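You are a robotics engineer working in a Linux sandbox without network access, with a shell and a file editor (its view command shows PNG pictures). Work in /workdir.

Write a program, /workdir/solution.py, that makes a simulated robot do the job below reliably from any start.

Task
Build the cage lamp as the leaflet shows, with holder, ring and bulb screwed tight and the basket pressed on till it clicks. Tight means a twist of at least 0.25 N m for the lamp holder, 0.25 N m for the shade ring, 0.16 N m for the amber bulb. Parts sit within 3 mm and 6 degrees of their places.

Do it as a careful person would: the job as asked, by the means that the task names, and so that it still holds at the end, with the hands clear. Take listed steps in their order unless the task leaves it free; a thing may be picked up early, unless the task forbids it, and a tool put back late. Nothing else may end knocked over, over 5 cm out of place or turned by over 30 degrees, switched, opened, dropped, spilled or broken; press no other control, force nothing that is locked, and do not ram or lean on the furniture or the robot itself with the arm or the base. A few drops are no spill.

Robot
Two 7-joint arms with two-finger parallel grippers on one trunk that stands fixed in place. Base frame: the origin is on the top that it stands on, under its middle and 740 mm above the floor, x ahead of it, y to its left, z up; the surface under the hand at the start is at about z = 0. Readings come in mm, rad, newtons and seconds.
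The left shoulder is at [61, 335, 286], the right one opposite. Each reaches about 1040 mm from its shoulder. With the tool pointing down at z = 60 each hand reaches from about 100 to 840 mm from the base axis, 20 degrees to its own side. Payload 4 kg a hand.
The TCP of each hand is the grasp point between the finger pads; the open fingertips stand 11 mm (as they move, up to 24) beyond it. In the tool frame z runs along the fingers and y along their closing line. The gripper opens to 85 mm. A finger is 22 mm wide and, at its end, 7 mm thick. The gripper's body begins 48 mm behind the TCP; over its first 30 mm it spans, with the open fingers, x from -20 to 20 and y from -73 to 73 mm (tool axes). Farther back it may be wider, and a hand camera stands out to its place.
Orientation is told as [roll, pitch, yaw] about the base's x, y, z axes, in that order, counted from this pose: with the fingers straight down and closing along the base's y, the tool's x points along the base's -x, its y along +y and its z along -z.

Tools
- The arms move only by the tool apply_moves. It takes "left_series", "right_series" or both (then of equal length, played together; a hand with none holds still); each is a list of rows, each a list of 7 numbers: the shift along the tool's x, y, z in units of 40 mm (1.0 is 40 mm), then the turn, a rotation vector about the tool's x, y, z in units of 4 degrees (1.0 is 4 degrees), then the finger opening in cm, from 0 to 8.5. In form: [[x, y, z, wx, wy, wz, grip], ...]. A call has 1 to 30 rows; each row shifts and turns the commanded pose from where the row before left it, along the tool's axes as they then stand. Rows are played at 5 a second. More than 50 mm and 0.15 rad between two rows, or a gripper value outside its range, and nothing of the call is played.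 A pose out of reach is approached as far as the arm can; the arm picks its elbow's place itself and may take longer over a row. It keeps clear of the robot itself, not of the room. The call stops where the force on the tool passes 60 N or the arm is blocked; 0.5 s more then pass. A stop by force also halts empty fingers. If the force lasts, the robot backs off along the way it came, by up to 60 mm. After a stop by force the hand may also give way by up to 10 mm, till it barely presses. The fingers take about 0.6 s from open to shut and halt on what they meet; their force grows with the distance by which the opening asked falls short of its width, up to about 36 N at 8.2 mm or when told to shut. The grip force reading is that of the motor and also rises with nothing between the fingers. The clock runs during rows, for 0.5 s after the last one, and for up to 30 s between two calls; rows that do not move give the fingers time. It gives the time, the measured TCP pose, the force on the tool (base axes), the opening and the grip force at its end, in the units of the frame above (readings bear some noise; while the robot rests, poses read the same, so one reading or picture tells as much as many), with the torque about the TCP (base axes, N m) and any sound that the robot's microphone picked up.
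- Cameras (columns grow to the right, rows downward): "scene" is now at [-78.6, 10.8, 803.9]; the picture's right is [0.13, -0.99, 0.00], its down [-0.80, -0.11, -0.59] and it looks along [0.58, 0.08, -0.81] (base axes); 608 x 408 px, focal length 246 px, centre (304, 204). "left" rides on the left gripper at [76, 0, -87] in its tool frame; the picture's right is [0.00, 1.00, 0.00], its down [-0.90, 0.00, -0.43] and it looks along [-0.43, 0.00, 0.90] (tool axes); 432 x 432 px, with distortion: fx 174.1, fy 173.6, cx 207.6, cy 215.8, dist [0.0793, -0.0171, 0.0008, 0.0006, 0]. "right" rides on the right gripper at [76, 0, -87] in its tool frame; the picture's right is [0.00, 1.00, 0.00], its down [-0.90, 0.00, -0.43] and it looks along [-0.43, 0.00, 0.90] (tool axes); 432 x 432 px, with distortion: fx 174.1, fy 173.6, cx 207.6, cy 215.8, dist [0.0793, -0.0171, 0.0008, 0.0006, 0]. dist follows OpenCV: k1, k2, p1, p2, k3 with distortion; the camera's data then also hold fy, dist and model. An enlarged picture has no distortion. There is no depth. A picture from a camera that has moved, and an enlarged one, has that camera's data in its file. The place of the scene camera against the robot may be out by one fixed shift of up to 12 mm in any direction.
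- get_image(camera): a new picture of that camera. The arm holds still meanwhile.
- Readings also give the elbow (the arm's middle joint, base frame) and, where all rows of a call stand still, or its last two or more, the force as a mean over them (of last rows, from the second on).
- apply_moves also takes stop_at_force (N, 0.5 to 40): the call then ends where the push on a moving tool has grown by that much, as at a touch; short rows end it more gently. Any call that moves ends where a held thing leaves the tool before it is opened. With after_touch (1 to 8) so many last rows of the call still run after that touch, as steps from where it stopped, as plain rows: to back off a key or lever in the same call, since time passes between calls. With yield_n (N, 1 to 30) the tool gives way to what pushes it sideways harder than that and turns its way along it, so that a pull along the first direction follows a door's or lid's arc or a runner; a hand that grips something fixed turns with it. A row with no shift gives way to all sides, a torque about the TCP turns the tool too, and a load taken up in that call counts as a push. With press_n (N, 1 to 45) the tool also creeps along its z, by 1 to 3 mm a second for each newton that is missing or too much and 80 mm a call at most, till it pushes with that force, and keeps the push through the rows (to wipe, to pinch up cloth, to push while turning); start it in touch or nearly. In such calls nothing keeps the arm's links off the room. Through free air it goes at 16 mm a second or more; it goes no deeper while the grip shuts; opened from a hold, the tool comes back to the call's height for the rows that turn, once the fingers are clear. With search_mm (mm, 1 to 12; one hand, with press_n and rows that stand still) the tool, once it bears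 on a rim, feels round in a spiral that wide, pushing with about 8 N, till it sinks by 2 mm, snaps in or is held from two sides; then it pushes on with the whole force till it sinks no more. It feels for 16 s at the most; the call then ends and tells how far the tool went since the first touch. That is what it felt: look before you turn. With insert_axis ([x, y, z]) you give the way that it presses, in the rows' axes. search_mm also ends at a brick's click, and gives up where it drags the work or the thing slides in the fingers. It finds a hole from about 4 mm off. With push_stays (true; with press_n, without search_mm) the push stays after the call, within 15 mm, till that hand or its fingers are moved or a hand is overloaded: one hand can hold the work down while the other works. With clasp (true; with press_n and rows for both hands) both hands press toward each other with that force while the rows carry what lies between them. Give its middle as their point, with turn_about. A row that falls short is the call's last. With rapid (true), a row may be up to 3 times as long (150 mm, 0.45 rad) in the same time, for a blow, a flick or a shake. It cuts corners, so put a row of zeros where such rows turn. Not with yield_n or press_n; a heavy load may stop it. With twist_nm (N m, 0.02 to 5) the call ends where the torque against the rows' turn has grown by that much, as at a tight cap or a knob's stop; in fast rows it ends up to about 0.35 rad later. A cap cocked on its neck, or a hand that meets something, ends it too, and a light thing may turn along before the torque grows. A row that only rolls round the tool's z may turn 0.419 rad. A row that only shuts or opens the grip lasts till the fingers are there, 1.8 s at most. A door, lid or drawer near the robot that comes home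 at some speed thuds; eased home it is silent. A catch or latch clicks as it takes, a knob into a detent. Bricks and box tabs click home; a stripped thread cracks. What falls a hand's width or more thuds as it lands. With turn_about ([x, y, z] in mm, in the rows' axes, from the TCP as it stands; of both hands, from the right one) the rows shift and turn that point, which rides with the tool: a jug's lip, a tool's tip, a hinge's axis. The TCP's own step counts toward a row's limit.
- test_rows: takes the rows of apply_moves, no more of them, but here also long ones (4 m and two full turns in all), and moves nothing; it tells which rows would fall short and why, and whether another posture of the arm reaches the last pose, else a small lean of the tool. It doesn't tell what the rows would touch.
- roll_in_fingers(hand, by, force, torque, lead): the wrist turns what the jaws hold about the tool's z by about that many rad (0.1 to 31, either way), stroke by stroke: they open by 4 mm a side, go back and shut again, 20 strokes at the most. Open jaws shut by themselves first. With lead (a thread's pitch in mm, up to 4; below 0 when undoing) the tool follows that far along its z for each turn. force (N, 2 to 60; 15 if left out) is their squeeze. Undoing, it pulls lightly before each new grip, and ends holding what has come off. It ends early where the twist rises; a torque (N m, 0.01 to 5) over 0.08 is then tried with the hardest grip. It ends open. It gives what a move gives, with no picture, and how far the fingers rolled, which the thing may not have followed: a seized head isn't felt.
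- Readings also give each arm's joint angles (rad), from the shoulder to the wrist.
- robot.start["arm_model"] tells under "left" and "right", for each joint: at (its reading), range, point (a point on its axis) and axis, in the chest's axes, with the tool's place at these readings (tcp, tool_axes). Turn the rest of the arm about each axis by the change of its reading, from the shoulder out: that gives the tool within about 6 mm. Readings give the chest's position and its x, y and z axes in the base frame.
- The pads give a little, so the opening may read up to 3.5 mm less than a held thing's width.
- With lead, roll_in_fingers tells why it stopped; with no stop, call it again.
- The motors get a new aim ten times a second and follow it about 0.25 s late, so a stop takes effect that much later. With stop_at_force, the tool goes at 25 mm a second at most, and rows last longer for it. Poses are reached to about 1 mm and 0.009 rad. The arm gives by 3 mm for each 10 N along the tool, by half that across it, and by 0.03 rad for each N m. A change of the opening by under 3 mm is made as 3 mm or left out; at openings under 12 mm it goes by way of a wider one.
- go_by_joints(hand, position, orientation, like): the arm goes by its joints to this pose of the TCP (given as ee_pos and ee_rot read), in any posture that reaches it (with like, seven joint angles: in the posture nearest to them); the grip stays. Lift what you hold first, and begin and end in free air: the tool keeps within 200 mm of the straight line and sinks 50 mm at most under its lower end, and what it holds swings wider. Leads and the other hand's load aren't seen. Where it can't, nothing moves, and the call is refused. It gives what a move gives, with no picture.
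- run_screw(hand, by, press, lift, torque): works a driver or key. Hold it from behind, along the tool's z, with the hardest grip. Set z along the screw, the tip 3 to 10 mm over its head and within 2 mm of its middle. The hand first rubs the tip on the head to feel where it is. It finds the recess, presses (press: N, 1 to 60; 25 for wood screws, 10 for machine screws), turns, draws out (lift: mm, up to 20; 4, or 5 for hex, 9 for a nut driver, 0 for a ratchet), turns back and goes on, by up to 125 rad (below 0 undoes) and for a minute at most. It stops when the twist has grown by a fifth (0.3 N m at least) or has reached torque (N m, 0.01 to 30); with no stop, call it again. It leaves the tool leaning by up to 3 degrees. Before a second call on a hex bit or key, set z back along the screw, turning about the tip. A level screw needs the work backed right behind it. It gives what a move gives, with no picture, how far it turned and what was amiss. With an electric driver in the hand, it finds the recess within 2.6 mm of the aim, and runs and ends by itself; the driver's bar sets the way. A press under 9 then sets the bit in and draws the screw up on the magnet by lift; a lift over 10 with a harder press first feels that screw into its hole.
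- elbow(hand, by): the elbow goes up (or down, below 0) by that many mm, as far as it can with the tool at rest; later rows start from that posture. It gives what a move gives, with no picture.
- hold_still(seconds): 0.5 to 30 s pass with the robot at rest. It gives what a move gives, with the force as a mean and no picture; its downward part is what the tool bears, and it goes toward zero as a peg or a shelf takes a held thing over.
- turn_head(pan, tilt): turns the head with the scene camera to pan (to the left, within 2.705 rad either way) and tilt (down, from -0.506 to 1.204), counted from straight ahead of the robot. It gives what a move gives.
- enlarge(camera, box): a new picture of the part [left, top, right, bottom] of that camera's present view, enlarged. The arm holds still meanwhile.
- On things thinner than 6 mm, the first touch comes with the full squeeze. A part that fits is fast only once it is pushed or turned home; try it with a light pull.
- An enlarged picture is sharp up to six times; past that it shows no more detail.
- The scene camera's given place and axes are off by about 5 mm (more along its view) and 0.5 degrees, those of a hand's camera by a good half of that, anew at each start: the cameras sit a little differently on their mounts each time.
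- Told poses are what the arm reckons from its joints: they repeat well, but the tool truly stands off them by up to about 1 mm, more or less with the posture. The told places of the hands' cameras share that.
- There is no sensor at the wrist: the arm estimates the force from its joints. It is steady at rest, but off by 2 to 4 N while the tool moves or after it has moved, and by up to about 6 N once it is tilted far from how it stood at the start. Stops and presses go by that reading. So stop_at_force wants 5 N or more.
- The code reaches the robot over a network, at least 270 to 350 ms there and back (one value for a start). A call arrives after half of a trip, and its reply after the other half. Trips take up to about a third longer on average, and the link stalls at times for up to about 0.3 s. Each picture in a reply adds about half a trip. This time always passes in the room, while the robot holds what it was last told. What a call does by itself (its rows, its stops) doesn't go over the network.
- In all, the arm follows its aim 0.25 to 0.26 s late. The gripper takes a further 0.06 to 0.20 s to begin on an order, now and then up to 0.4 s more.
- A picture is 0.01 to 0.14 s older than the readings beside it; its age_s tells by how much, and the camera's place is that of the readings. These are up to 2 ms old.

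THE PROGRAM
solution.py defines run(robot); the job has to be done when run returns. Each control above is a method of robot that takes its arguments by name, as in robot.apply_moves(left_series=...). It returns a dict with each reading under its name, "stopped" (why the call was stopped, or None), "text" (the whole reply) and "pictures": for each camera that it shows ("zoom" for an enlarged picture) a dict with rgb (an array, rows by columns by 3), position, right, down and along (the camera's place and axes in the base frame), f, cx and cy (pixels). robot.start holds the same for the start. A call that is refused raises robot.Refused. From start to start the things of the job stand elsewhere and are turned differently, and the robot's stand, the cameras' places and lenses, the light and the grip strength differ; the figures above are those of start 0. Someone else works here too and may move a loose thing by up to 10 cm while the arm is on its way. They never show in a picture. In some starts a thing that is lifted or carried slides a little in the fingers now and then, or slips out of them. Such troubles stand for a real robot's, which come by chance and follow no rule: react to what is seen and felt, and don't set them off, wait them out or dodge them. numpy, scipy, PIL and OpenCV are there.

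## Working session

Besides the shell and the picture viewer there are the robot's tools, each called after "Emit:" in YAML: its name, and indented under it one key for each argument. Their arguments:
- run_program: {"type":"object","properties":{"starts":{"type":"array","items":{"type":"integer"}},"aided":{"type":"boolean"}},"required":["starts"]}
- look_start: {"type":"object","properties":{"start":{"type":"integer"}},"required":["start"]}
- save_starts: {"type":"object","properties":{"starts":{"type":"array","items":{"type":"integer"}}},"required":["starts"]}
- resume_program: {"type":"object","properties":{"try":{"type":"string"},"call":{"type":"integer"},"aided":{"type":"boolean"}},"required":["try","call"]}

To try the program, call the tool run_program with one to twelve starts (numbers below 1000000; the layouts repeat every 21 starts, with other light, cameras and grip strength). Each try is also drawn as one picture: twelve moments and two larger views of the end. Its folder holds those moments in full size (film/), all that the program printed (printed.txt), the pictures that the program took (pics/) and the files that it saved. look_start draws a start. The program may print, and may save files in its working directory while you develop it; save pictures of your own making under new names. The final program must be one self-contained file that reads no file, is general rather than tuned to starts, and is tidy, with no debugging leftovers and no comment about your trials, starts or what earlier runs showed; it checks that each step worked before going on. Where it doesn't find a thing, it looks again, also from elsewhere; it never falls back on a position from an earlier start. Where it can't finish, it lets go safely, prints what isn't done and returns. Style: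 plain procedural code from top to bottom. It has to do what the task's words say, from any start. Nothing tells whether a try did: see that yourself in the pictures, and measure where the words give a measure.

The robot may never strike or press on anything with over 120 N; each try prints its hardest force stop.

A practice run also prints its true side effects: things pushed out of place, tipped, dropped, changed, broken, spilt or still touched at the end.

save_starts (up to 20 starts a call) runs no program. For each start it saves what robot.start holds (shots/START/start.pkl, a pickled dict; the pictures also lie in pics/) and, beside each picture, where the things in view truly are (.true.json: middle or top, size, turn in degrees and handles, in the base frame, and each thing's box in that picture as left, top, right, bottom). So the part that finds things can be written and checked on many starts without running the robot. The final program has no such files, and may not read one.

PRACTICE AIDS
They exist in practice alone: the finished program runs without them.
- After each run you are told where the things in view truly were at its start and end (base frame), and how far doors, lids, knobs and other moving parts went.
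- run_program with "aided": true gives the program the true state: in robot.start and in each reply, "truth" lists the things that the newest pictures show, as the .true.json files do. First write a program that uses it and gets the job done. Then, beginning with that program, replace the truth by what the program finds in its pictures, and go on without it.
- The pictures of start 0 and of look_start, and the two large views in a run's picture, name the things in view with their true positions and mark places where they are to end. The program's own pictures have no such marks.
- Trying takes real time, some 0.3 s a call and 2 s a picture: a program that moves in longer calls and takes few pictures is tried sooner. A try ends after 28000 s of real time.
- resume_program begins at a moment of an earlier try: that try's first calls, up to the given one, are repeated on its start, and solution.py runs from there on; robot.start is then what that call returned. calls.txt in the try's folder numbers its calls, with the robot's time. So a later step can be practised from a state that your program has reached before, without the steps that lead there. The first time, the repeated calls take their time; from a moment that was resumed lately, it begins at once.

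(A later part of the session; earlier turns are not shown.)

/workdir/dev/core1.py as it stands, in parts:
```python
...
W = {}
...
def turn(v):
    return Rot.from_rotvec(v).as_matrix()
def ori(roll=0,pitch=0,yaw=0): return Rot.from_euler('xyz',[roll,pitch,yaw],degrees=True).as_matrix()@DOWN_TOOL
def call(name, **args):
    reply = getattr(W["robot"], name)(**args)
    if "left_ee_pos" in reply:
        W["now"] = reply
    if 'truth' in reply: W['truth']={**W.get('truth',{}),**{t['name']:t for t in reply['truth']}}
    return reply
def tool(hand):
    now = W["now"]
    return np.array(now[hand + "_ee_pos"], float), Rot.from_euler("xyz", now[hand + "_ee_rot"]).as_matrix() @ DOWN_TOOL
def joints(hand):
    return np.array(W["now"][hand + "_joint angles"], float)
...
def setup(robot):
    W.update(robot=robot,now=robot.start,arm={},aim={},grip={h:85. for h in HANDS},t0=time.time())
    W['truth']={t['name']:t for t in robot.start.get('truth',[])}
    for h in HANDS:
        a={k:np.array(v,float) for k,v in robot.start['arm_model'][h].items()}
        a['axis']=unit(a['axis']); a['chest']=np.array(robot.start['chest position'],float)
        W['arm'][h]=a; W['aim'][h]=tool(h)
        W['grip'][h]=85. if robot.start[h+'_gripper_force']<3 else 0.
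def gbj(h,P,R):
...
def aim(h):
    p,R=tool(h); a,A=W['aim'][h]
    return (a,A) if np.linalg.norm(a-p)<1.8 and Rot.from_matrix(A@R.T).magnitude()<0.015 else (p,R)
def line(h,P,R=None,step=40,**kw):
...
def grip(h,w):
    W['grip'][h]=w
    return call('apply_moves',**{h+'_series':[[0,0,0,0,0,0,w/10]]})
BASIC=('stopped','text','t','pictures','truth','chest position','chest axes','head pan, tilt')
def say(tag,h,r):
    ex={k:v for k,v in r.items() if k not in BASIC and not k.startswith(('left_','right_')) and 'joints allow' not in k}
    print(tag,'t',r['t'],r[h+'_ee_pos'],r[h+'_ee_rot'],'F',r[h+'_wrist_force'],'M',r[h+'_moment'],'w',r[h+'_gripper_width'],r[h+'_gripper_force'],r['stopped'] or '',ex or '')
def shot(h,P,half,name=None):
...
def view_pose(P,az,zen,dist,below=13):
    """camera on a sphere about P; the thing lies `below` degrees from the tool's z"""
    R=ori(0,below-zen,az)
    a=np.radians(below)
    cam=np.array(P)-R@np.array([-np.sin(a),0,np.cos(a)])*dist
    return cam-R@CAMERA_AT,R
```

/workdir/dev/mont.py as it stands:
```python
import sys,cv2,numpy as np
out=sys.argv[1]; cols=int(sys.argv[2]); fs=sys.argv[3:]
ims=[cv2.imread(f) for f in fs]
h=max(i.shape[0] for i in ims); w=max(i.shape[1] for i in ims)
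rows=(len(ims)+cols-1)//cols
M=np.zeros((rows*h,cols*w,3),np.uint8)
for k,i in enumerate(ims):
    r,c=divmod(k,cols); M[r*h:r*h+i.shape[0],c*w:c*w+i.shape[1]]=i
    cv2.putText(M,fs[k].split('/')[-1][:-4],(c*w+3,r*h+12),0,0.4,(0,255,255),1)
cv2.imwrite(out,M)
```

View /tmp/m.png

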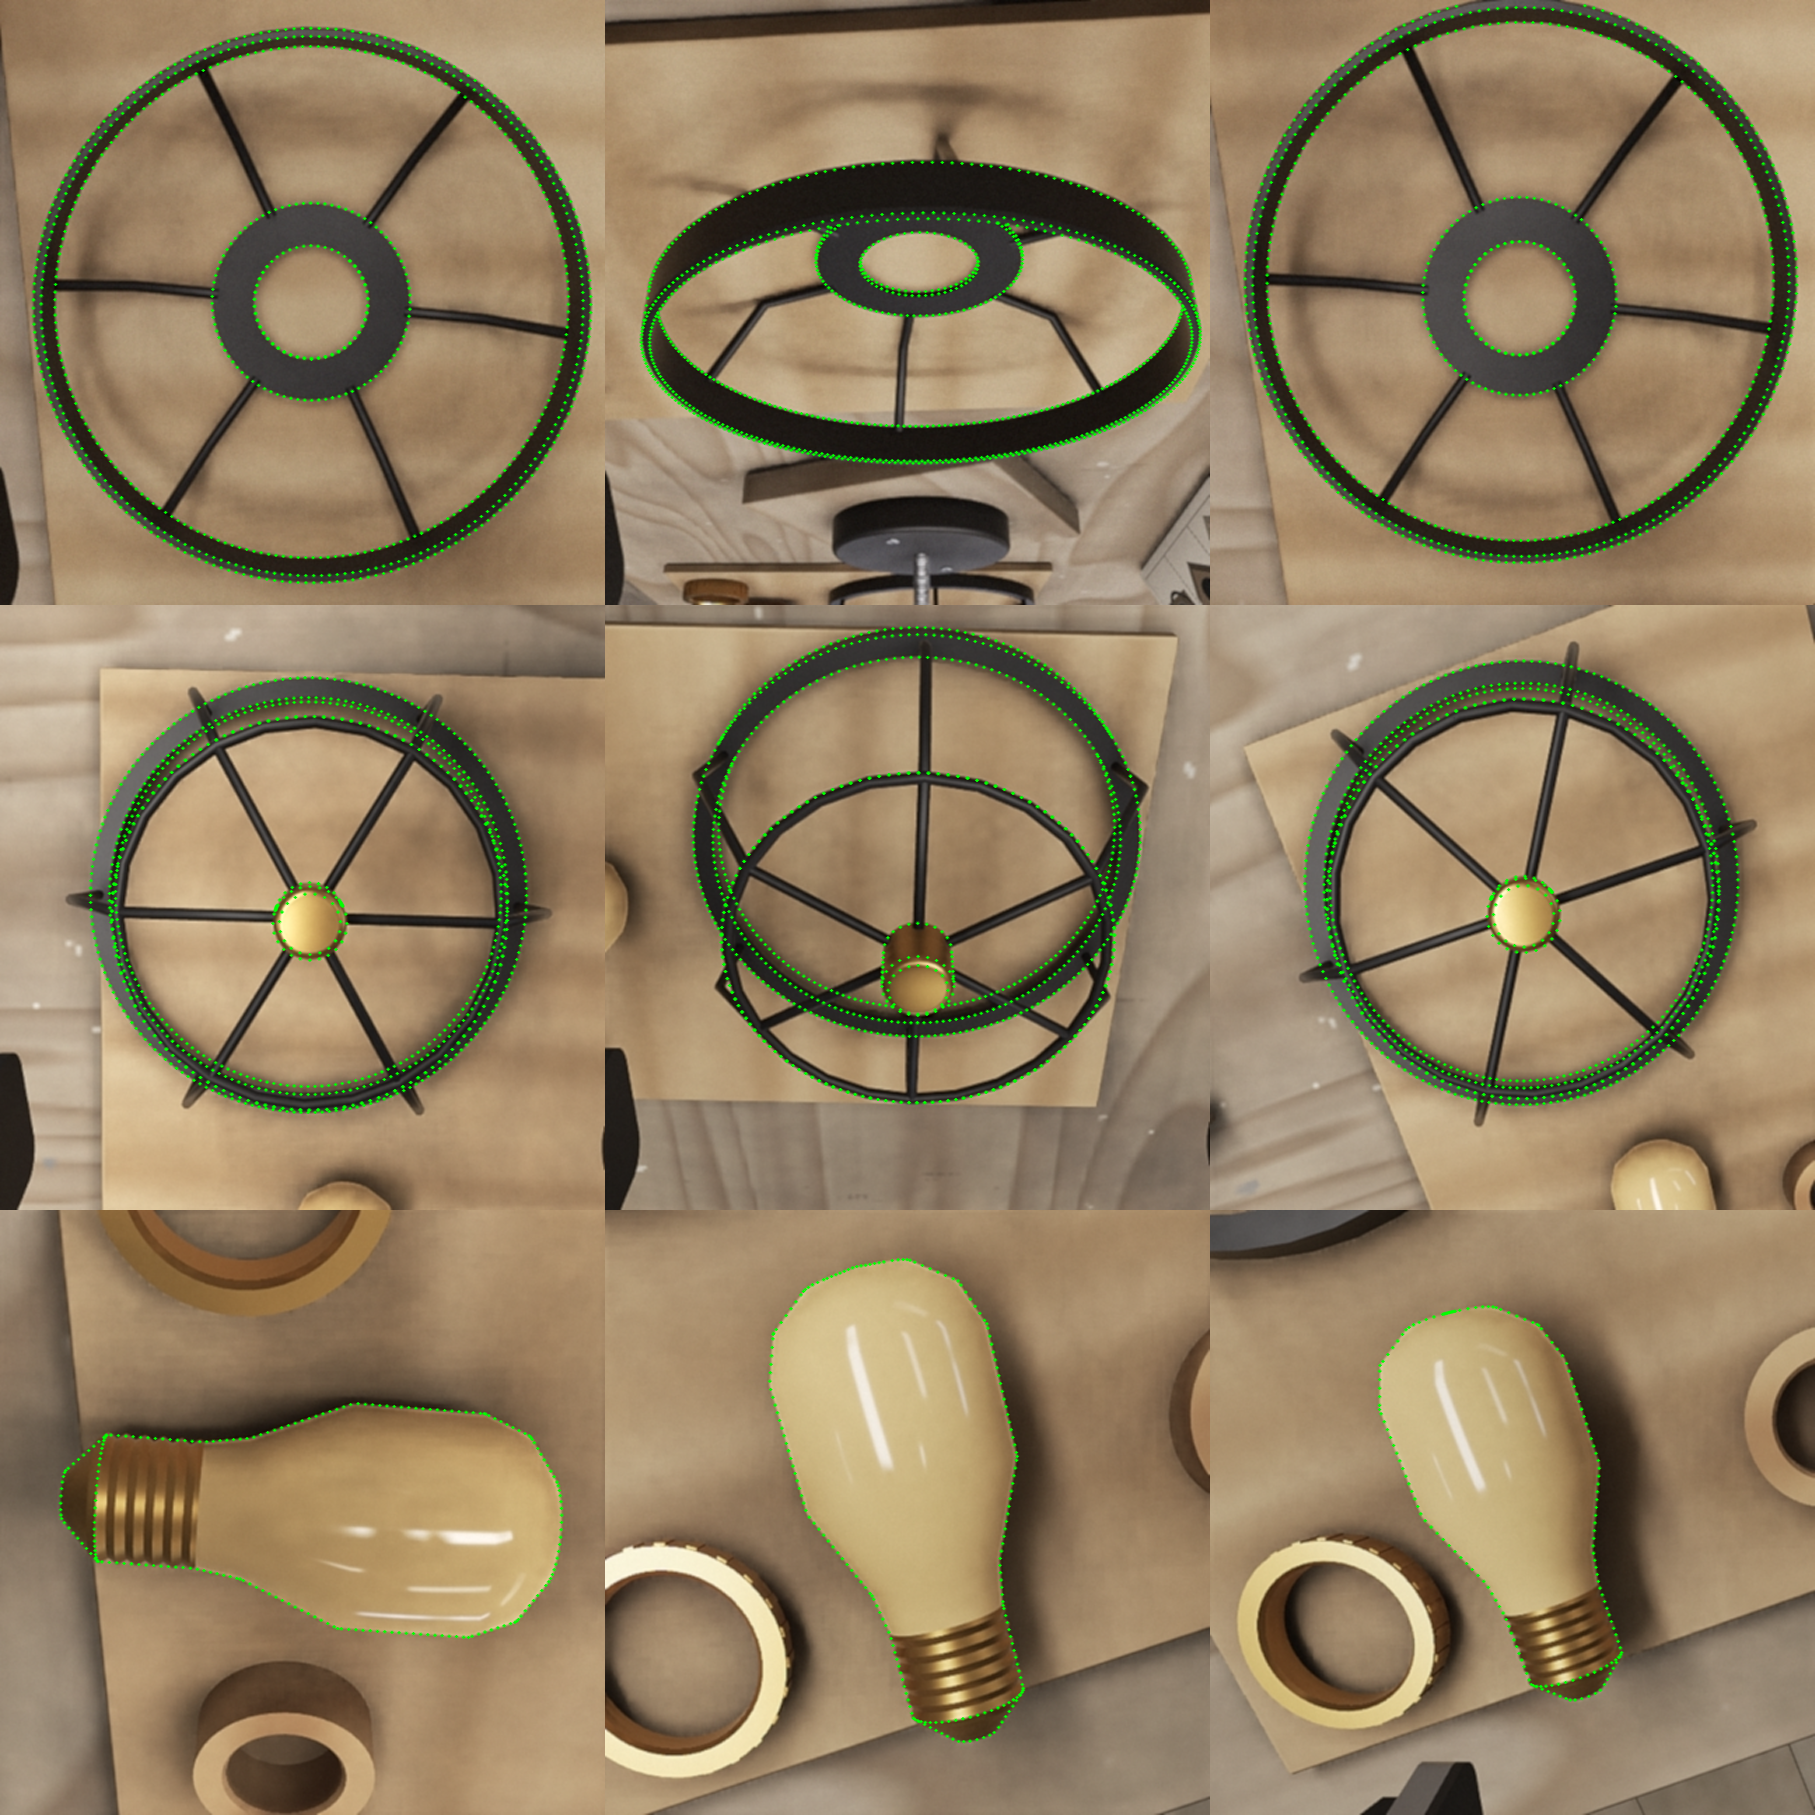

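```bash
cd /workdir && cat >> dev/core1.py <<'E'
def ext(w): return 11+np.sqrt(56.7**2-(w/2-5.5)**2)-43
def still(h,n=3,**kw):
    return call('apply_moves',**{h+'_series':[[0,0,0,0,0,0,W['grip'][h]/10]]*n},**kw)
def tru(*names):
    for n in names:
        for k,t in W['truth'].items():
            if n in k and 'board' not in k: print('   TRUE',k,t['centre'],t['yaw'],t['tilt'])
def pick_top(h,xy,tipz,w,yaw,safe=200):
    R=ori(0,0,yaw); p,_=tool(h)
    W['grip'][h]=min(85,w+20)
    if p[2]<safe-5: line(h,[p[0],p[1],safe])
    line(h,[*xy,safe],R)
    say('down',h,line(h,[*xy,tipz+ext(w)],R))
    say('grip',h,grip(h,0))
    say('lift',h,line(h,[*xy,safe],R))
E
cat > dev/e1.py <<'E'
B=np.array([459.7,22.4])
def obs(name,z,half=50): shot('left',[*B,z],half,name)
def run(robot):
    setup(robot); h='right'
    p,R=view_pose([*B,100],-90,72,300,15); print(p)
    line('left',[450,300,300]); gbj('left',p+[0,0,0],R)
    pick_top(h,(647.2,-128.6),26,20,0,160)
    off=tool(h)[0][2]-160+26+ext(20)-9
    line(h,[*B,160]); say('pre',h,line(h,[*B,94+off])); obs('s0',90)
    say('ins',h,line(h,[*B,37+off],stop_at_force=8)); obs('s1',70)
    grip(h,40); line(h,[*B,160]); obs('s2',70); tru('stem','base')
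    pick_top(h,(629.8,-211.8),13,52,0,160); off=13+ext(52)-9
    line(h,[*B,160]); say('pre',h,line(h,[*B,94+off])); obs('c0',90)
    say('ins',h,line(h,[*B,72+off],stop_at_force=8)); obs('c1',80)
    grip(h,72); line(h,[*B,180]); obs('c2',80); tru('cup','stem','base')
    pick_top(h,(644.3,-328),42,40,0,190); off=42+ext(40)-9
    line(h,[*B,190]); say('pre',h,line(h,[*B,102+off])); obs('h0',110)
    say('ins',h,line(h,[*B,72+off],stop_at_force=8)); obs('h1',110); print('bottom',tool(h)[0][2]-off); tru('holder')
    for i in range(3):
        r=call('roll_in_fingers',hand=h,by=6.3,force=20,torque=0.33,lead=1.5); say('roll',h,r); W['grip'][h]=r[h+'_gripper_width']
        obs('h%d'%(i+2),110); tru('holder','base')
        print([l for l in r['text'].split('\n') if not l.startswith(('left_','right_','chest','head'))])
E
cat dev/core1.py dev/e1.py > solution.py
```

```text
(no output)
```

Emit:
run_program:
  starts: [0]
  aided: true

```text
start 0: the program ran to its end; ended at 153 s after 42 calls; force stops 0; side effects: none; picture: runs/010_start0/film.png
truly, at the start (base frame, mm): lamp base middle [460.0, 22.0, 45.0], turned -64.0 degrees; brass stem middle [647.0, -128.0, 27.0], turned 69.0 degrees; holder cup middle [630.0, -211.0, 21.0], turned 99.0 degrees; cage crown middle [461.0, -259.0, 30.0], turned 84.0 degrees; lamp holder middle [644.0, -328.0, 38.0], turned 93.0 degrees; shade ring middle [635.0, 251.0, 16.0], turned 116.0 degrees; amber bulb middle [622.0, 317.0, 32.0], turned -95.0 degrees; cage basket middle [450.0, 303.0, 61.0], turned -32.0 degrees; cage lamp leaflet middle [188.0, 27.0, 133.0], turned 93.0 degrees; lamp stem board middle [498.0, -242.0, 11.0], turned 93.0 degrees; lamp bulb board middle [512.0, 330.0,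 14.0], turned 89.0 degrees
truly, at the end (base frame, mm): lamp base middle [459.0, 23.0, 45.0], turned -65.0 degrees; brass stem middle [459.0, 23.0, 60.0], turned 68.0 degrees; holder cup middle [459.0, 23.0, 90.0], turned 98.0 degrees; cage crown middle [461.0, -259.0, 30.0], turned 84.0 degrees; lamp holder middle [459.0, 23.0, 112.0], turned 90.0 degrees; shade ring middle [635.0, 251.0, 16.0], turned 116.0 degrees; amber bulb middle [622.0, 317.0, 32.0], turned -95.0 degrees; cage basket middle [450.0, 303.0, 61.0], turned -32.0 degrees; lamp bulb board middle [512.0, 330.0, 14.0], turned 89.0 degrees; cage lamp leaflet middle [188.0, 27.0, 133.0], turned 93.0 degrees; lamp stem board middle [498.0, -242.0, 11.0], turned 93.0 degrees
51.3 34.9 stopped in row 1 (right hand): the force on the tool changed by as much as was asked; the commanded pose now lies on the row's line, as far along as the tool got {'stopped in row 1 (right hand)': "the force on the tool changed by as much as was asked; the commanded pose now lies on the row's line, as far along as the tool got"}
   TRUE holder cup [460.0, 22.0, 90.0] 100.0 0
   TRUE brass stem [460.0, 23.0, 60.0] 69.0 0
   TRUE lamp base [460.0, 22.0, 45.0] -64.0 0
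down t 53.2 [643.0, -328.6, 65.0] [0.0, 0.0, 0.002] F [-0.5, -0.6, -0.3] M [0.1, -0.04, -0.03] w 60.0 0.0  
grip t 54.9 [643.1, -328.6, 64.9] [-0.001, -0.002, -0.002] F [0.5, -1.3, 0.1] M [0.14, 0.07, 0.02] w 38.9 35.5  
lift t 56.5 [642.1, -328.7, 190.1] [0.0, 0.0, -0.002] F [-0.6, -1.8, -2.2] M [0.38, 0.0, 0.01] w 38.9 35.5  
pre t 60.2 [461.8, 22.6, 158.3] [0.0, -0.002, -0.002] F [0.0, -1.2, -1.6] M [0.33, 0.0, -0.04] w 38.9 35.1  
ins t 62.6 [459.0, 22.9, 141.5] [-0.001, 0.0, -0.002] F [-2.0, -1.7, 0.9] M [0.21, 0.0, -0.02] w 38.9 36.1 stopped in row 1 (right hand): the force on the tool changed by as much as was asked; the commanded pose now lies on the row's line, as far along as the tool got {'stopped in row 1 (right hand)': "the force on the tool changed by as much as was asked; the commanded pose now lies on the row's line, as far along as the tool got"}
bottom 85.68540340383777
   TRUE holder cup [460.0, 23.0, 90.0] 99.0 0
   TRUE lamp holder [460.0, 23.0, 115.0] 93.0 0
roll t 85.9 [460.0, 22.2, 140.9] [-0.005, 0.002, 3.119] F [1.5, -1.7, -1.6] M [0.35, 0.33, -0.04] w 58.0 0.1  {'fingers rolled': 6.301, 'strokes': 3}
   TRUE holder cup [460.0, 23.0, 90.0] 99.0 0
   TRUE lamp holder [460.0, 23.0, 114.0] 92.0 0
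   TRUE lamp base [460.0, 23.0, 45.0] -64.0 0
['t: 85.9', 'fingers rolled: 6.301', 'strokes: 3']
roll t 119.3 [459.2, 23.6, 140.4] [-0.011, 0.002, 3.102] F [0.4, -1.3, -3.3] M [0.27, 0.1, -0.01] w 58.0 0.0  {'fingers rolled': 6.301, 'strokes': 4}
   TRUE holder cup [460.0, 22.0, 90.0] 98.0 0
   TRUE lamp holder [459.0, 22.0, 113.0] 90.0 0
   TRUE lamp base [459.0, 22.0, 45.0] -65.0 0
['t: 119.3', 'fingers rolled: 6.301', 'strokes: 4']
roll t 152.8 [458.1, 22.3, 140.7] [-0.029, -0.004, 3.087] F [-0.5, 0.1, -1.4] M [0.01, -0.11, 0.0] w 58.0 0.1  {'fingers rolled': 6.301, 'strokes': 4}
   TRUE holder cup [459.0, 23.0, 90.0] 98.0 0
   TRUE lamp holder [459.0, 23.0, 112.0] 90.0 0
   TRUE lamp base [459.0, 23.0, 45.0] -65.0 0
['t: 152.8', 'fingers rolled: 6.301', 'strokes: 4']
```

```bash
cd /workdir; cd runs/010_start0; cat printed.txt; python3 ../../dev/mont.py /tmp/m.png 4 s1.png c0.png c2.png h0.png h1.png h2.png h3.png h4.png
```

```text
[459.7        193.36004882 209.06046543]
down t 17.0 [647.1, -128.1, 49.9] [0.0, 0.0, 0.002] F [0.2, -1.2, -0.1] M [0.33, 0.17, 0.03] w 40.5 0.1  
grip t 18.4 [647.4, -128.6, 50.3] [0.0, 0.0, 0.002] F [0.9, -1.9, 0.7] M [0.41, 0.28, 0.04] w 19.6 35.6  
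lift t 19.8 [646.9, -128.5, 161.3] [0.001, 0.0, 0.002] F [2.1, -1.2, -1.9] M [0.29, 0.38, -0.02] w 19.6 35.9  
pre t 23.1 [459.5, 23.2, 137.1] [0.002, 0.0, 0.002] F [1.2, -1.2, -2.7] M [0.28, 0.23, 0.0] w 19.6 35.5  
ins t 27.1 [460.0, 23.1, 83.4] [0.0, 0.0, 0.002] F [0.9, -1.6, 0.7] M [0.27, 0.3, 0.05] w 19.6 35.7 stopped in row 2 (right hand): the force on the tool changed by as much as was asked; the commanded pose now lies on the row's line, as far along as the tool got {'stopped in row 2 (right hand)': "the force on the tool changed by as much as was asked; the commanded pose now lies on the row's line, as far along as the tool got"}
   TRUE brass stem [460.0, 23.0, 60.0] 69.0 0
   TRUE lamp base [460.0, 22.0, 45.0] -64.0 0
down t 34.6 [628.9, -212.2, 33.7] [0.0, 0.0, 0.002] F [0.2, -2.2, -0.4] M [0.31, 0.14, 0.0] w 72.5 0.1  
grip t 36.5 [628.6, -212.2, 34.1] [0.0, 0.0, 0.002] F [0.1, -2.9, 0.7] M [0.46, 0.17, 0.0] w 51.3 35.8  
lift t 38.1 [628.4, -212.3, 160.1] [0.002, 0.0, 0.002] F [1.2, 0.9, -3.3] M [-0.1, 0.3, -0.07] w 51.3 35.4  
pre t 41.7 [458.4, 22.4, 119.0] [0.0, 0.0, 0.002] F [1.0, -0.8, 0.2] M [0.19, 0.32, -0.01] w 51.3 35.5  
ins t 44.1 [458.7, 22.5, 103.3] [0.0, 0.0, 0.002] F [1.2, 0.3, 0.4] M [0.07, 0.21, -0.01] w 51.3 34.9 stopped in row 1 (right hand): the force on the tool changed by as much as was asked; the commanded pose now lies on the row's line, as far along as the tool got {'stopped in row 1 (right hand)': "the force on the tool changed by as much as was asked; the commanded pose now lies on the row's line, as far along as the tool got"}
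   TRUE holder cup [460.0, 22.0, 90.0] 100.0 0
   TRUE brass stem [460.0, 23.0, 60.0] 69.0 0
   TRUE lamp base [460.0, 22.0, 45.0] -64.0 0
down t 53.2 [643.0, -328.6, 65.0] [0.0, 0.0, 0.002] F [-0.5, -0.6, -0.3] M [0.1, -0.04, -0.03] w 60.0 0.0  
grip t 54.9 [643.1, -328.6, 64.9] [-0.001, -0.002, -0.002] F [0.5, -1.3, 0.1] M [0.14, 0.07, 0.02] w 38.9 35.5  
lift t 56.5 [642.1, -328.7, 190.1] [0.0, 0.0, -0.002] F [-0.6, -1.8, -2.2] M [0.38, 0.0, 0.01] w 38.9 35.5  
pre t 60.2 [461.8, 22.6, 158.3] [0.0, -0.002, -0.002] F [0.0, -1.2, -1.6] M [0.33, 0.0, -0.04] w 38.9 35.1  
ins t 62.6 [459.0, 22.9, 141.5] [-0.001, 0.0, -0.002] F [-2.0, -1.7, 0.9] M [0.21, 0.0, -0.02] w 38.9 36.1 stopped in row 1 (right hand): the force on the tool changed by as much as was asked; the commanded pose now lies on the row's line, as far along as the tool got {'stopped in row 1 (right hand)': "the force on the tool changed by as much as was asked; the commanded pose now lies on the row's line, as far along as the tool got"}
bottom 85.68540340383777
   TRUE holder cup [460.0, 23.0, 90.0] 99.0 0
   TRUE lamp holder [460.0, 23.0, 115.0] 93.0 0
roll t 85.9 [460.0, 22.2, 140.9] [-0.005, 0.002, 3.119] F [1.5, -1.7, -1.6] M [0.35, 0.33, -0.04] w 58.0 0.1  {'fingers rolled': 6.301, 'strokes': 3}
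   TRUE holder cup [460.0, 23.0, 90.0] 99.0 0
   TRUE lamp holder [460.0, 23.0, 114.0] 92.0 0
   TRUE lamp base [460.0, 23.0, 45.0] -64.0 0
['t: 85.9', 'fingers rolled: 6.301', 'strokes: 3']
roll t 119.3 [459.2, 23.6, 140.4] [-0.011, 0.002, 3.102] F [0.4, -1.3, -3.3] M [0.27, 0.1, -0.01] w 58.0 0.0  {'fingers rolled': 6.301, 'strokes': 4}
   TRUE holder cup [460.0, 22.0, 90.0] 98.0 0
   TRUE lamp holder [459.0, 22.0, 113.0] 90.0 0
   TRUE lamp base [459.0, 22.0, 45.0] -65.0 0
['t: 119.3', 'fingers rolled: 6.301', 'strokes: 4']
roll t 152.8 [458.1, 22.3, 140.7] [-0.029, -0.004, 3.087] F [-0.5, 0.1, -1.4] M [0.01, -0.11, 0.0] w 58.0 0.1  {'fingers rolled': 6.301, 'strokes': 4}
   TRUE holder cup [459.0, 23.0, 90.0] 98.0 0
   TRUE lamp holder [459.0, 23.0, 112.0] 90.0 0
   TRUE lamp base [459.0, 23.0, 45.0] -65.0 0
['t: 152.8', 'fingers rolled: 6.301', 'strokes: 4']
```

View /tmp/m.png

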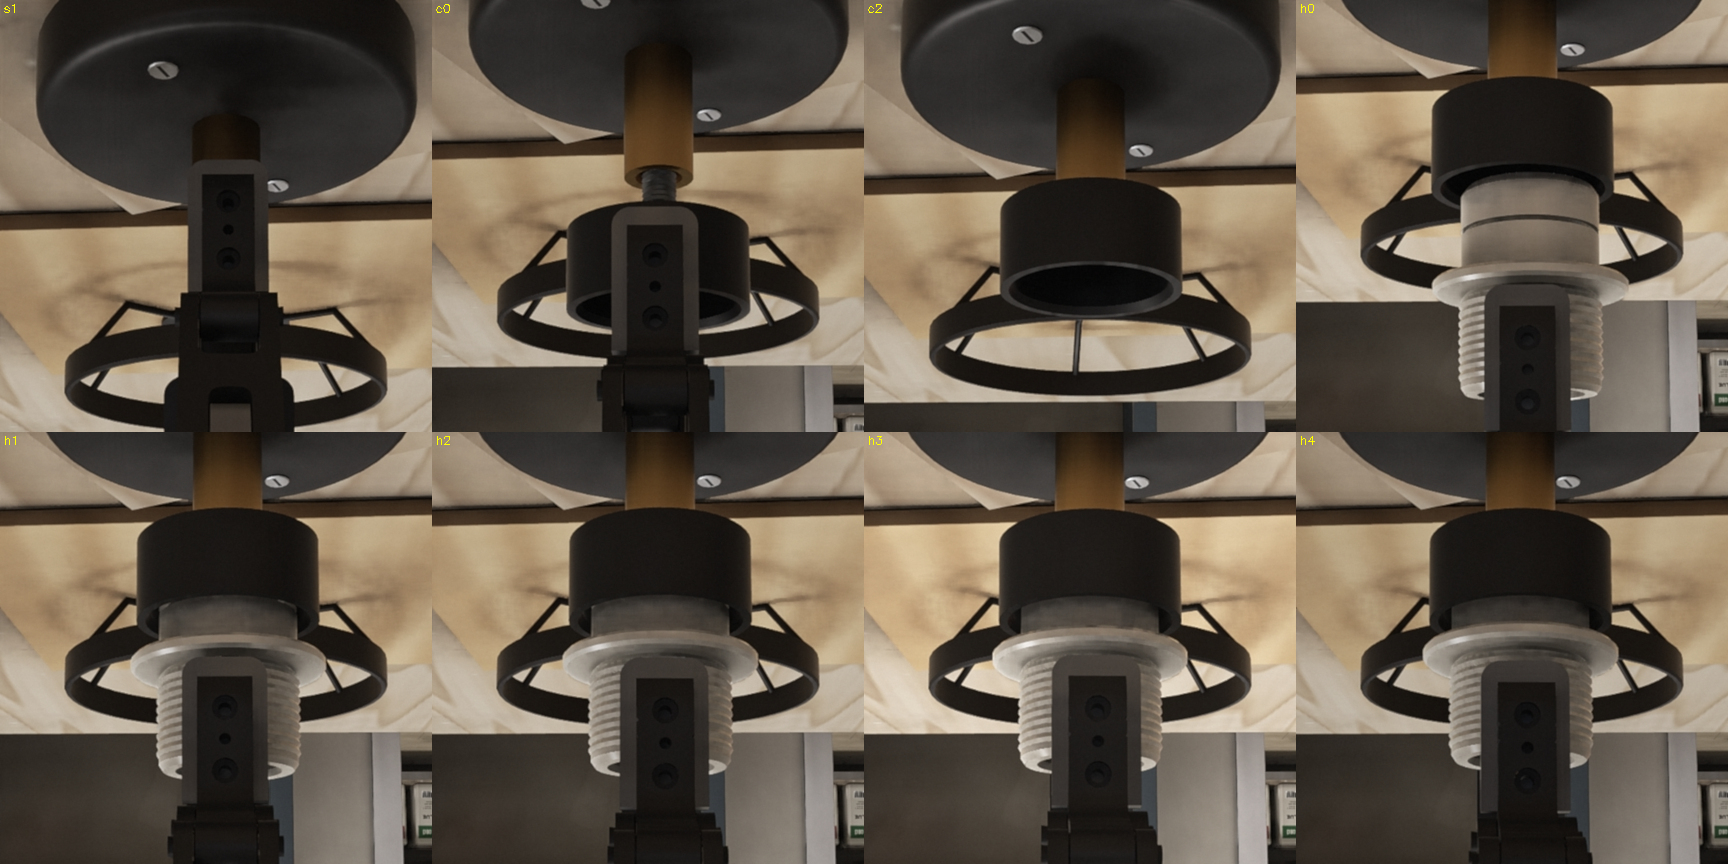

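```bash
cd /workdir && cat >> dev/core1.py <<'E'
def say(tag,h,r):
    ex={k:v for k,v in r.items() if k not in BASIC and not k.startswith(('left_','right_','stopped')) and 'joints allow' not in k}
    print(tag,'t',r['t'],r[h+'_ee_pos'],r[h+'_ee_rot'],'F',r[h+'_wrist_force'],'M',r[h+'_moment'],'w',r[h+'_gripper_width'],r[h+'_gripper_force'],(r['stopped'] or '')[:90],ex or '')
def spin(h,ang,step=0.41,dz=0,**kw):
    n=int(np.ceil(abs(ang)/step)); p,R=aim(h)
    r=call('apply_moves',**{h+'_series':[[0,0,dz/n/40,0,0,float(np.degrees(ang/n)/4),W['grip'][h]/10]]*n},**kw)
    W['aim'][h]=(p+R[:,2]*dz,R@turn([0,0,ang]))
    return r
def room(h):
    q=joints(h)[6]*(1 if h=='left' else -1)
    return 3.0-q,3.0+q
E
cat > dev/e1.py <<'E'
B=np.array([459.3,22.8])
def obs(name,z,half=50): shot('left',[*B,z],half,name)
def run(robot):
    setup(robot); h='right'
    W['grip'][h]=55
    say('re',h,line(h,[*B,140],ori(0,0,178)))
    print(room(h),W['now']['text'])
    for k in range(3):
        say('back',h,spin(h,-room(h)[1]))
        say('grip',h,grip(h,0))
        if k==0:
            say('fwd',h,spin(h,room(h)[0],twist_nm=0.15))
        else:
            r=spin(h,room(h)[0],step=0.2,twist_nm=0.1); say('fwd',h,r)
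            if r['stopped']: break
        say('open',h,grip(h,50))
        obs('h%d'%k,110); tru('holder','base')
    for k in range(12):
        say('bit',h,spin(h,0.06)); 
        if k%2: obs('g%d'%k,110); tru('lamp holder','base')
E
cat dev/core1.py dev/e1.py > solution.py
```

```text
(no output)
```

Emit:
resume_program:
  try: "runs/010_start0"
  call: 42
  aided: true

```text
start 0: the program ran to its end; ended at 195 s after 27 calls; force stops 0; side effects: cl holder is still touched; picture: runs/011_start0/film.png
truly, at the start (base frame, mm): lamp base middle [460.0, 22.0, 45.0], turned -64.0 degrees; brass stem middle [647.0, -128.0, 27.0], turned 69.0 degrees; holder cup middle [630.0, -211.0, 21.0], turned 99.0 degrees; cage crown middle [461.0, -259.0, 30.0], turned 84.0 degrees; lamp holder middle [644.0, -328.0, 38.0], turned 93.0 degrees; shade ring middle [635.0, 251.0, 16.0], turned 116.0 degrees; amber bulb middle [622.0, 317.0, 32.0], turned -95.0 degrees; cage basket middle [450.0, 303.0, 61.0], turned -32.0 degrees; cage lamp leaflet middle [188.0, 27.0, 133.0], turned 93.0 degrees; lamp stem board middle [498.0, -242.0, 11.0], turned 93.0 degrees; lamp bulb board middle [512.0, 330.0, 14.0], turned 89.0 degrees
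truly, at the end (base frame, mm): lamp base middle [460.0, 24.0, 45.0], turned -80.0 degrees; brass stem middle [460.0, 24.0, 60.0], turned 53.0 degrees; holder cup middle [460.0, 24.0, 89.0], turned 83.0 degrees; cage crown middle [461.0, -259.0, 30.0], turned 84.0 degrees; lamp holder middle [460.0, 24.0, 111.0], turned 57.0 degrees; shade ring middle [635.0, 251.0, 16.0], turned 116.0 degrees; amber bulb middle [622.0, 317.0, 32.0], turned -95.0 degrees; cage basket middle [450.0, 303.0, 61.0], turned -32.0 degrees; lamp bulb board middle [512.0, 330.0, 14.0], turned 89.0 degrees; cage lamp leaflet middle [188.0, 27.0, 133.0], turned 93.0 degrees; lamp stem board middle [498.0, -242.0, 11.0], turned 93.0 degrees
0.11, 0.16, 0.01] w 49.9 0.0  
   TRUE holder cup [460.0, 22.0, 90.0] 89.0 0
   TRUE lamp holder [460.0, 22.0, 111.0] 149.0 0
   TRUE lamp base [460.0, 22.0, 45.0] -74.0 0
back t 176.8 [459.8, 23.0, 139.9] [-0.002, -0.002, -0.063] F [-0.7, -0.9, 0.7] M [0.23, -0.05, 0.02] w 49.9 0.0  
grip t 178.7 [459.7, 22.5, 140.0] [-0.003, -0.002, -0.066] F [-0.5, -3.6, 1.3] M [0.15, 0.06, -0.01] w 38.9 35.4  
fwd t 180.9 [459.3, 22.8, 139.8] [-0.003, 0.002, -1.18] F [1.3, -0.4, 0.3] M [0.1, 0.49, -0.25] w 38.9 35.6 stopped in row 8 (right hand): the torque grew by the amount asked; the commanded pose is  
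bit t 181.9 [459.3, 22.6, 139.5] [-0.002, 0.002, -1.236] F [1.4, 0.4, 0.4] M [-0.06, 0.48, -0.02] w 38.9 35.2  
bit t 182.9 [459.2, 22.6, 139.5] [-0.002, 0.002, -1.291] F [1.0, 1.3, 0.8] M [0.22, -0.14, 0.21] w 38.9 35.3  
   TRUE lamp holder [459.0, 23.0, 111.0] 79.0 0
   TRUE lamp base [459.0, 23.0, 45.0] -75.0 0
bit t 184.3 [459.0, 22.5, 139.4] [0.0, 0.002, -1.355] F [2.3, -1.3, 0.9] M [0.33, 0.3, 0.11] w 38.9 35.6  
bit t 185.3 [459.0, 22.6, 139.4] [0.0, 0.002, -1.414] F [-0.9, -1.3, 0.6] M [0.09, 0.18, 0.24] w 38.9 35.2  
   TRUE lamp holder [459.0, 23.0, 111.0] 72.0 0
   TRUE lamp base [459.0, 23.0, 45.0] -75.0 0
bit t 186.7 [459.1, 22.7, 139.4] [0.0, 0.003, -1.47] F [1.0, -2.0, -0.6] M [0.16, 0.45, 0.42] w 38.9 35.2  
bit t 187.7 [459.1, 22.3, 139.4] [-0.002, 0.002, -1.525] F [0.1, -1.2, -0.9] M [0.12, 0.14, 0.34] w 38.9 35.1  
   TRUE lamp holder [459.0, 23.0, 111.0] 68.0 0
   TRUE lamp base [459.0, 23.0, 45.0] -75.0 0
bit t 189.1 [459.1, 23.1, 139.5] [-0.001, 0.004, -1.593] F [0.8, 0.6, -0.6] M [0.09, 0.09, 0.28] w 38.4 34.3  
bit t 190.1 [459.1, 22.2, 139.7] [-0.002, -0.003, -1.656] F [-0.4, -0.4, -0.2] M [0.12, -0.03, 0.11] w 38.0 33.3  
   TRUE lamp holder [459.0, 23.0, 111.0] 68.0 0
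   TRUE lamp base [459.0, 23.0, 45.0] -75.0 0
bit t 191.5 [459.4, 22.6, 139.8] [-0.005, 0.002, -1.707] F [-1.5, -0.5, 0.6] M [0.12, -0.16, 0.35] w 37.5 31.8  
bit t 192.5 [459.4, 22.5, 139.8] [-0.004, 0.002, -1.768] F [-0.7, 0.4, -1.0] M [-0.1, -0.02, 0.42] w 37.5 32.5  
   TRUE lamp holder [459.0, 23.0, 111.0] 64.0 0
   TRUE lamp base [459.0, 23.0, 45.0] -76.0 0
bit t 193.9 [459.3, 22.5, 139.8] [-0.003, 0.005, -1.831] F [-1.2, -1.0, -0.2] M [0.28, -0.15, 0.19] w 37.5 32.2  
bit t 194.9 [459.4, 22.8, 139.8] [-0.002, 0.0, -1.894] F [0.1, 0.9, -0.9] M [-0.14, -0.27, 0.1] w 37.5 32.6  
   TRUE lamp holder [460.0, 24.0, 111.0] 57.0 0
   TRUE lamp base [460.0, 24.0, 45.0] -80.0 0
```

```bash
cd /workdir; cd runs/011*; cat printed.txt | grep -v -E "^(left_|chest|head)" | head -48
```

```text
re t 154.8 [460.3, 22.8, 139.4] [0.003, -0.005, 3.103] F [0.2, -0.5, 0.2] M [0.19, 0.14, -0.01] w 55.2 0.0  
(np.float64(2.263), np.float64(3.737)) t: 154.8
right_ee_pos: [460.3, 22.8, 139.4]
right_ee_rot: [0.003, -0.005, 3.103]
right_wrist_force: [0.2, -0.5, 0.2]
right_moment: [0.19, 0.14, -0.01]
right_gripper_width: 55.2
right_gripper_force: 0.0
right_joint angles: [0.74, 0.684, 0.037, 1.431, -0.03, 1.033, -0.737]
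right_elbow: [260.0, -154.0, 611.9]
right joints allow a turn about the tool's z of: [2.967, -4.538]
back t 158.8 [460.3, 23.0, 139.7] [0.001, -0.002, 0.56] F [0.3, -0.3, -1.8] M [0.08, 0.16, -0.02] w 55.2 0.1  
grip t 160.7 [460.0, 22.9, 139.5] [-0.002, 0.0, 0.557] F [-2.0, 0.9, -1.4] M [0.05, -0.18, -0.03] w 38.9 35.7  
fwd t 169.8 [459.6, 23.1, 138.8] [-0.002, 0.002, 1.579] F [1.9, 0.7, -0.6] M [-0.02, 0.29, 0.04] w 38.9 36.2  
open t 171.7 [459.6, 23.1, 139.4] [0.0, 0.002, 1.579] F [0.4, -0.5, -1.4] M [0.11, 0.16, 0.01] w 49.9 0.0  
   TRUE holder cup [460.0, 22.0, 90.0] 89.0 0
   TRUE lamp holder [460.0, 22.0, 111.0] 149.0 0
   TRUE lamp base [460.0, 22.0, 45.0] -74.0 0
back t 176.8 [459.8, 23.0, 139.9] [-0.002, -0.002, -0.063] F [-0.7, -0.9, 0.7] M [0.23, -0.05, 0.02] w 49.9 0.0  
grip t 178.7 [459.7, 22.5, 140.0] [-0.003, -0.002, -0.066] F [-0.5, -3.6, 1.3] M [0.15, 0.06, -0.01] w 38.9 35.4  
fwd t 180.9 [459.3, 22.8, 139.8] [-0.003, 0.002, -1.18] F [1.3, -0.4, 0.3] M [0.1, 0.49, -0.25] w 38.9 35.6 stopped in row 8 (right hand): the torque grew by the amount asked; the commanded pose is  
bit t 181.9 [459.3, 22.6, 139.5] [-0.002, 0.002, -1.236] F [1.4, 0.4, 0.4] M [-0.06, 0.48, -0.02] w 38.9 35.2  
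bit t 182.9 [459.2, 22.6, 139.5] [-0.002, 0.002, -1.291] F [1.0, 1.3, 0.8] M [0.22, -0.14, 0.21] w 38.9 35.3  
   TRUE lamp holder [459.0, 23.0, 111.0] 79.0 0
   TRUE lamp base [459.0, 23.0, 45.0] -75.0 0
bit t 184.3 [459.0, 22.5, 139.4] [0.0, 0.002, -1.355] F [2.3, -1.3, 0.9] M [0.33, 0.3, 0.11] w 38.9 35.6  
bit t 185.3 [459.0, 22.6, 139.4] [0.0, 0.002, -1.414] F [-0.9, -1.3, 0.6] M [0.09, 0.18, 0.24] w 38.9 35.2  
   TRUE lamp holder [459.0, 23.0, 111.0] 72.0 0
   TRUE lamp base [459.0, 23.0, 45.0] -75.0 0
bit t 186.7 [459.1, 22.7, 139.4] [0.0, 0.003, -1.47] F [1.0, -2.0, -0.6] M [0.16, 0.45, 0.42] w 38.9 35.2  
bit t 187.7 [459.1, 22.3, 139.4] [-0.002, 0.002, -1.525] F [0.1, -1.2, -0.9] M [0.12, 0.14, 0.34] w 38.9 35.1  
   TRUE lamp holder [459.0, 23.0, 111.0] 68.0 0
   TRUE lamp base [459.0, 23.0, 45.0] -75.0 0
bit t 189.1 [459.1, 23.1, 139.5] [-0.001, 0.004, -1.593] F [0.8, 0.6, -0.6] M [0.09, 0.09, 0.28] w 38.4 34.3  
bit t 190.1 [459.1, 22.2, 139.7] [-0.002, -0.003, -1.656] F [-0.4, -0.4, -0.2] M [0.12, -0.03, 0.11] w 38.0 33.3  
   TRUE lamp holder [459.0, 23.0, 111.0] 68.0 0
   TRUE lamp base [459.0, 23.0, 45.0] -75.0 0
bit t 191.5 [459.4, 22.6, 139.8] [-0.005, 0.002, -1.707] F [-1.5, -0.5, 0.6] M [0.12, -0.16, 0.35] w 37.5 31.8  
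bit t 192.5 [459.4, 22.5, 139.8] [-0.004, 0.002, -1.768] F [-0.7, 0.4, -1.0] M [-0.1, -0.02, 0.42] w 37.5 32.5  
   TRUE lamp holder [459.0, 23.0, 111.0] 64.0 0
   TRUE lamp base [459.0, 23.0, 45.0] -76.0 0
bit t 193.9 [459.3, 22.5, 139.8] [-0.003, 0.005, -1.831] F [-1.2, -1.0, -0.2] M [0.28, -0.15, 0.19] w 37.5 32.2  
bit t 194.9 [459.4, 22.8, 139.8] [-0.002, 0.0, -1.894] F [0.1, 0.9, -0.9] M [-0.14, -0.27, 0.1] w 37.5 32.6  
   TRUE lamp holder [460.0, 24.0, 111.0] 57.0 0
   TRUE lamp base [460.0, 24.0, 45.0] -80.0 0
```

```bash
cd /workdir && cat > dev/e1.py <<'E'
def run(robot):
    setup(robot)
    for h,s in (('left',1),('right',-1)):
        p,R=tool(h); line(h,[p[0],p[1],380])
        line(h,[300,s*620,380],ori(0,0,70 if s>0 else -60))
    call('turn_head',pan=0.0,tilt=0.95)
    z=call('enlarge',camera='scene',box=[0,0,608,408])['pictures']['zoom']; z['truth']=dict(W['truth'])
    print({k:v for k,v in z.items() if k not in('rgb','truth')},W['now']['left_joint angles'],W['now']['right_joint angles'])
    L=[z]
    def pr(P):
        v=(np.array(P,float)-z['position'])@np.array([z['right'],z['down'],z['along']]).T
        return v[:2]/v[2]*z['f']+[z['cx'],z['cy']]
    for x,ys in ((740,(270,-270)),(330,(270,-270))):
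        for y in ys:
            c=pr([x,y,20]); w=z['f']*0.42; b=[c[0]-w,c[1]-w*408/608,c[0]+w,c[1]+w*408/608]
            L.append(call('enlarge',camera='scene',box=[int(np.clip(v,0,m)) for v,m in zip(b,(608,408,608,408))])['pictures']['zoom'])
    pickle.dump(L,open('survey.pkl','wb')); print('real',time.time()-W['t0'],time.time()%1000)
E
cat dev/core1.py dev/e1.py > solution.py
```

```text
(no output)
```

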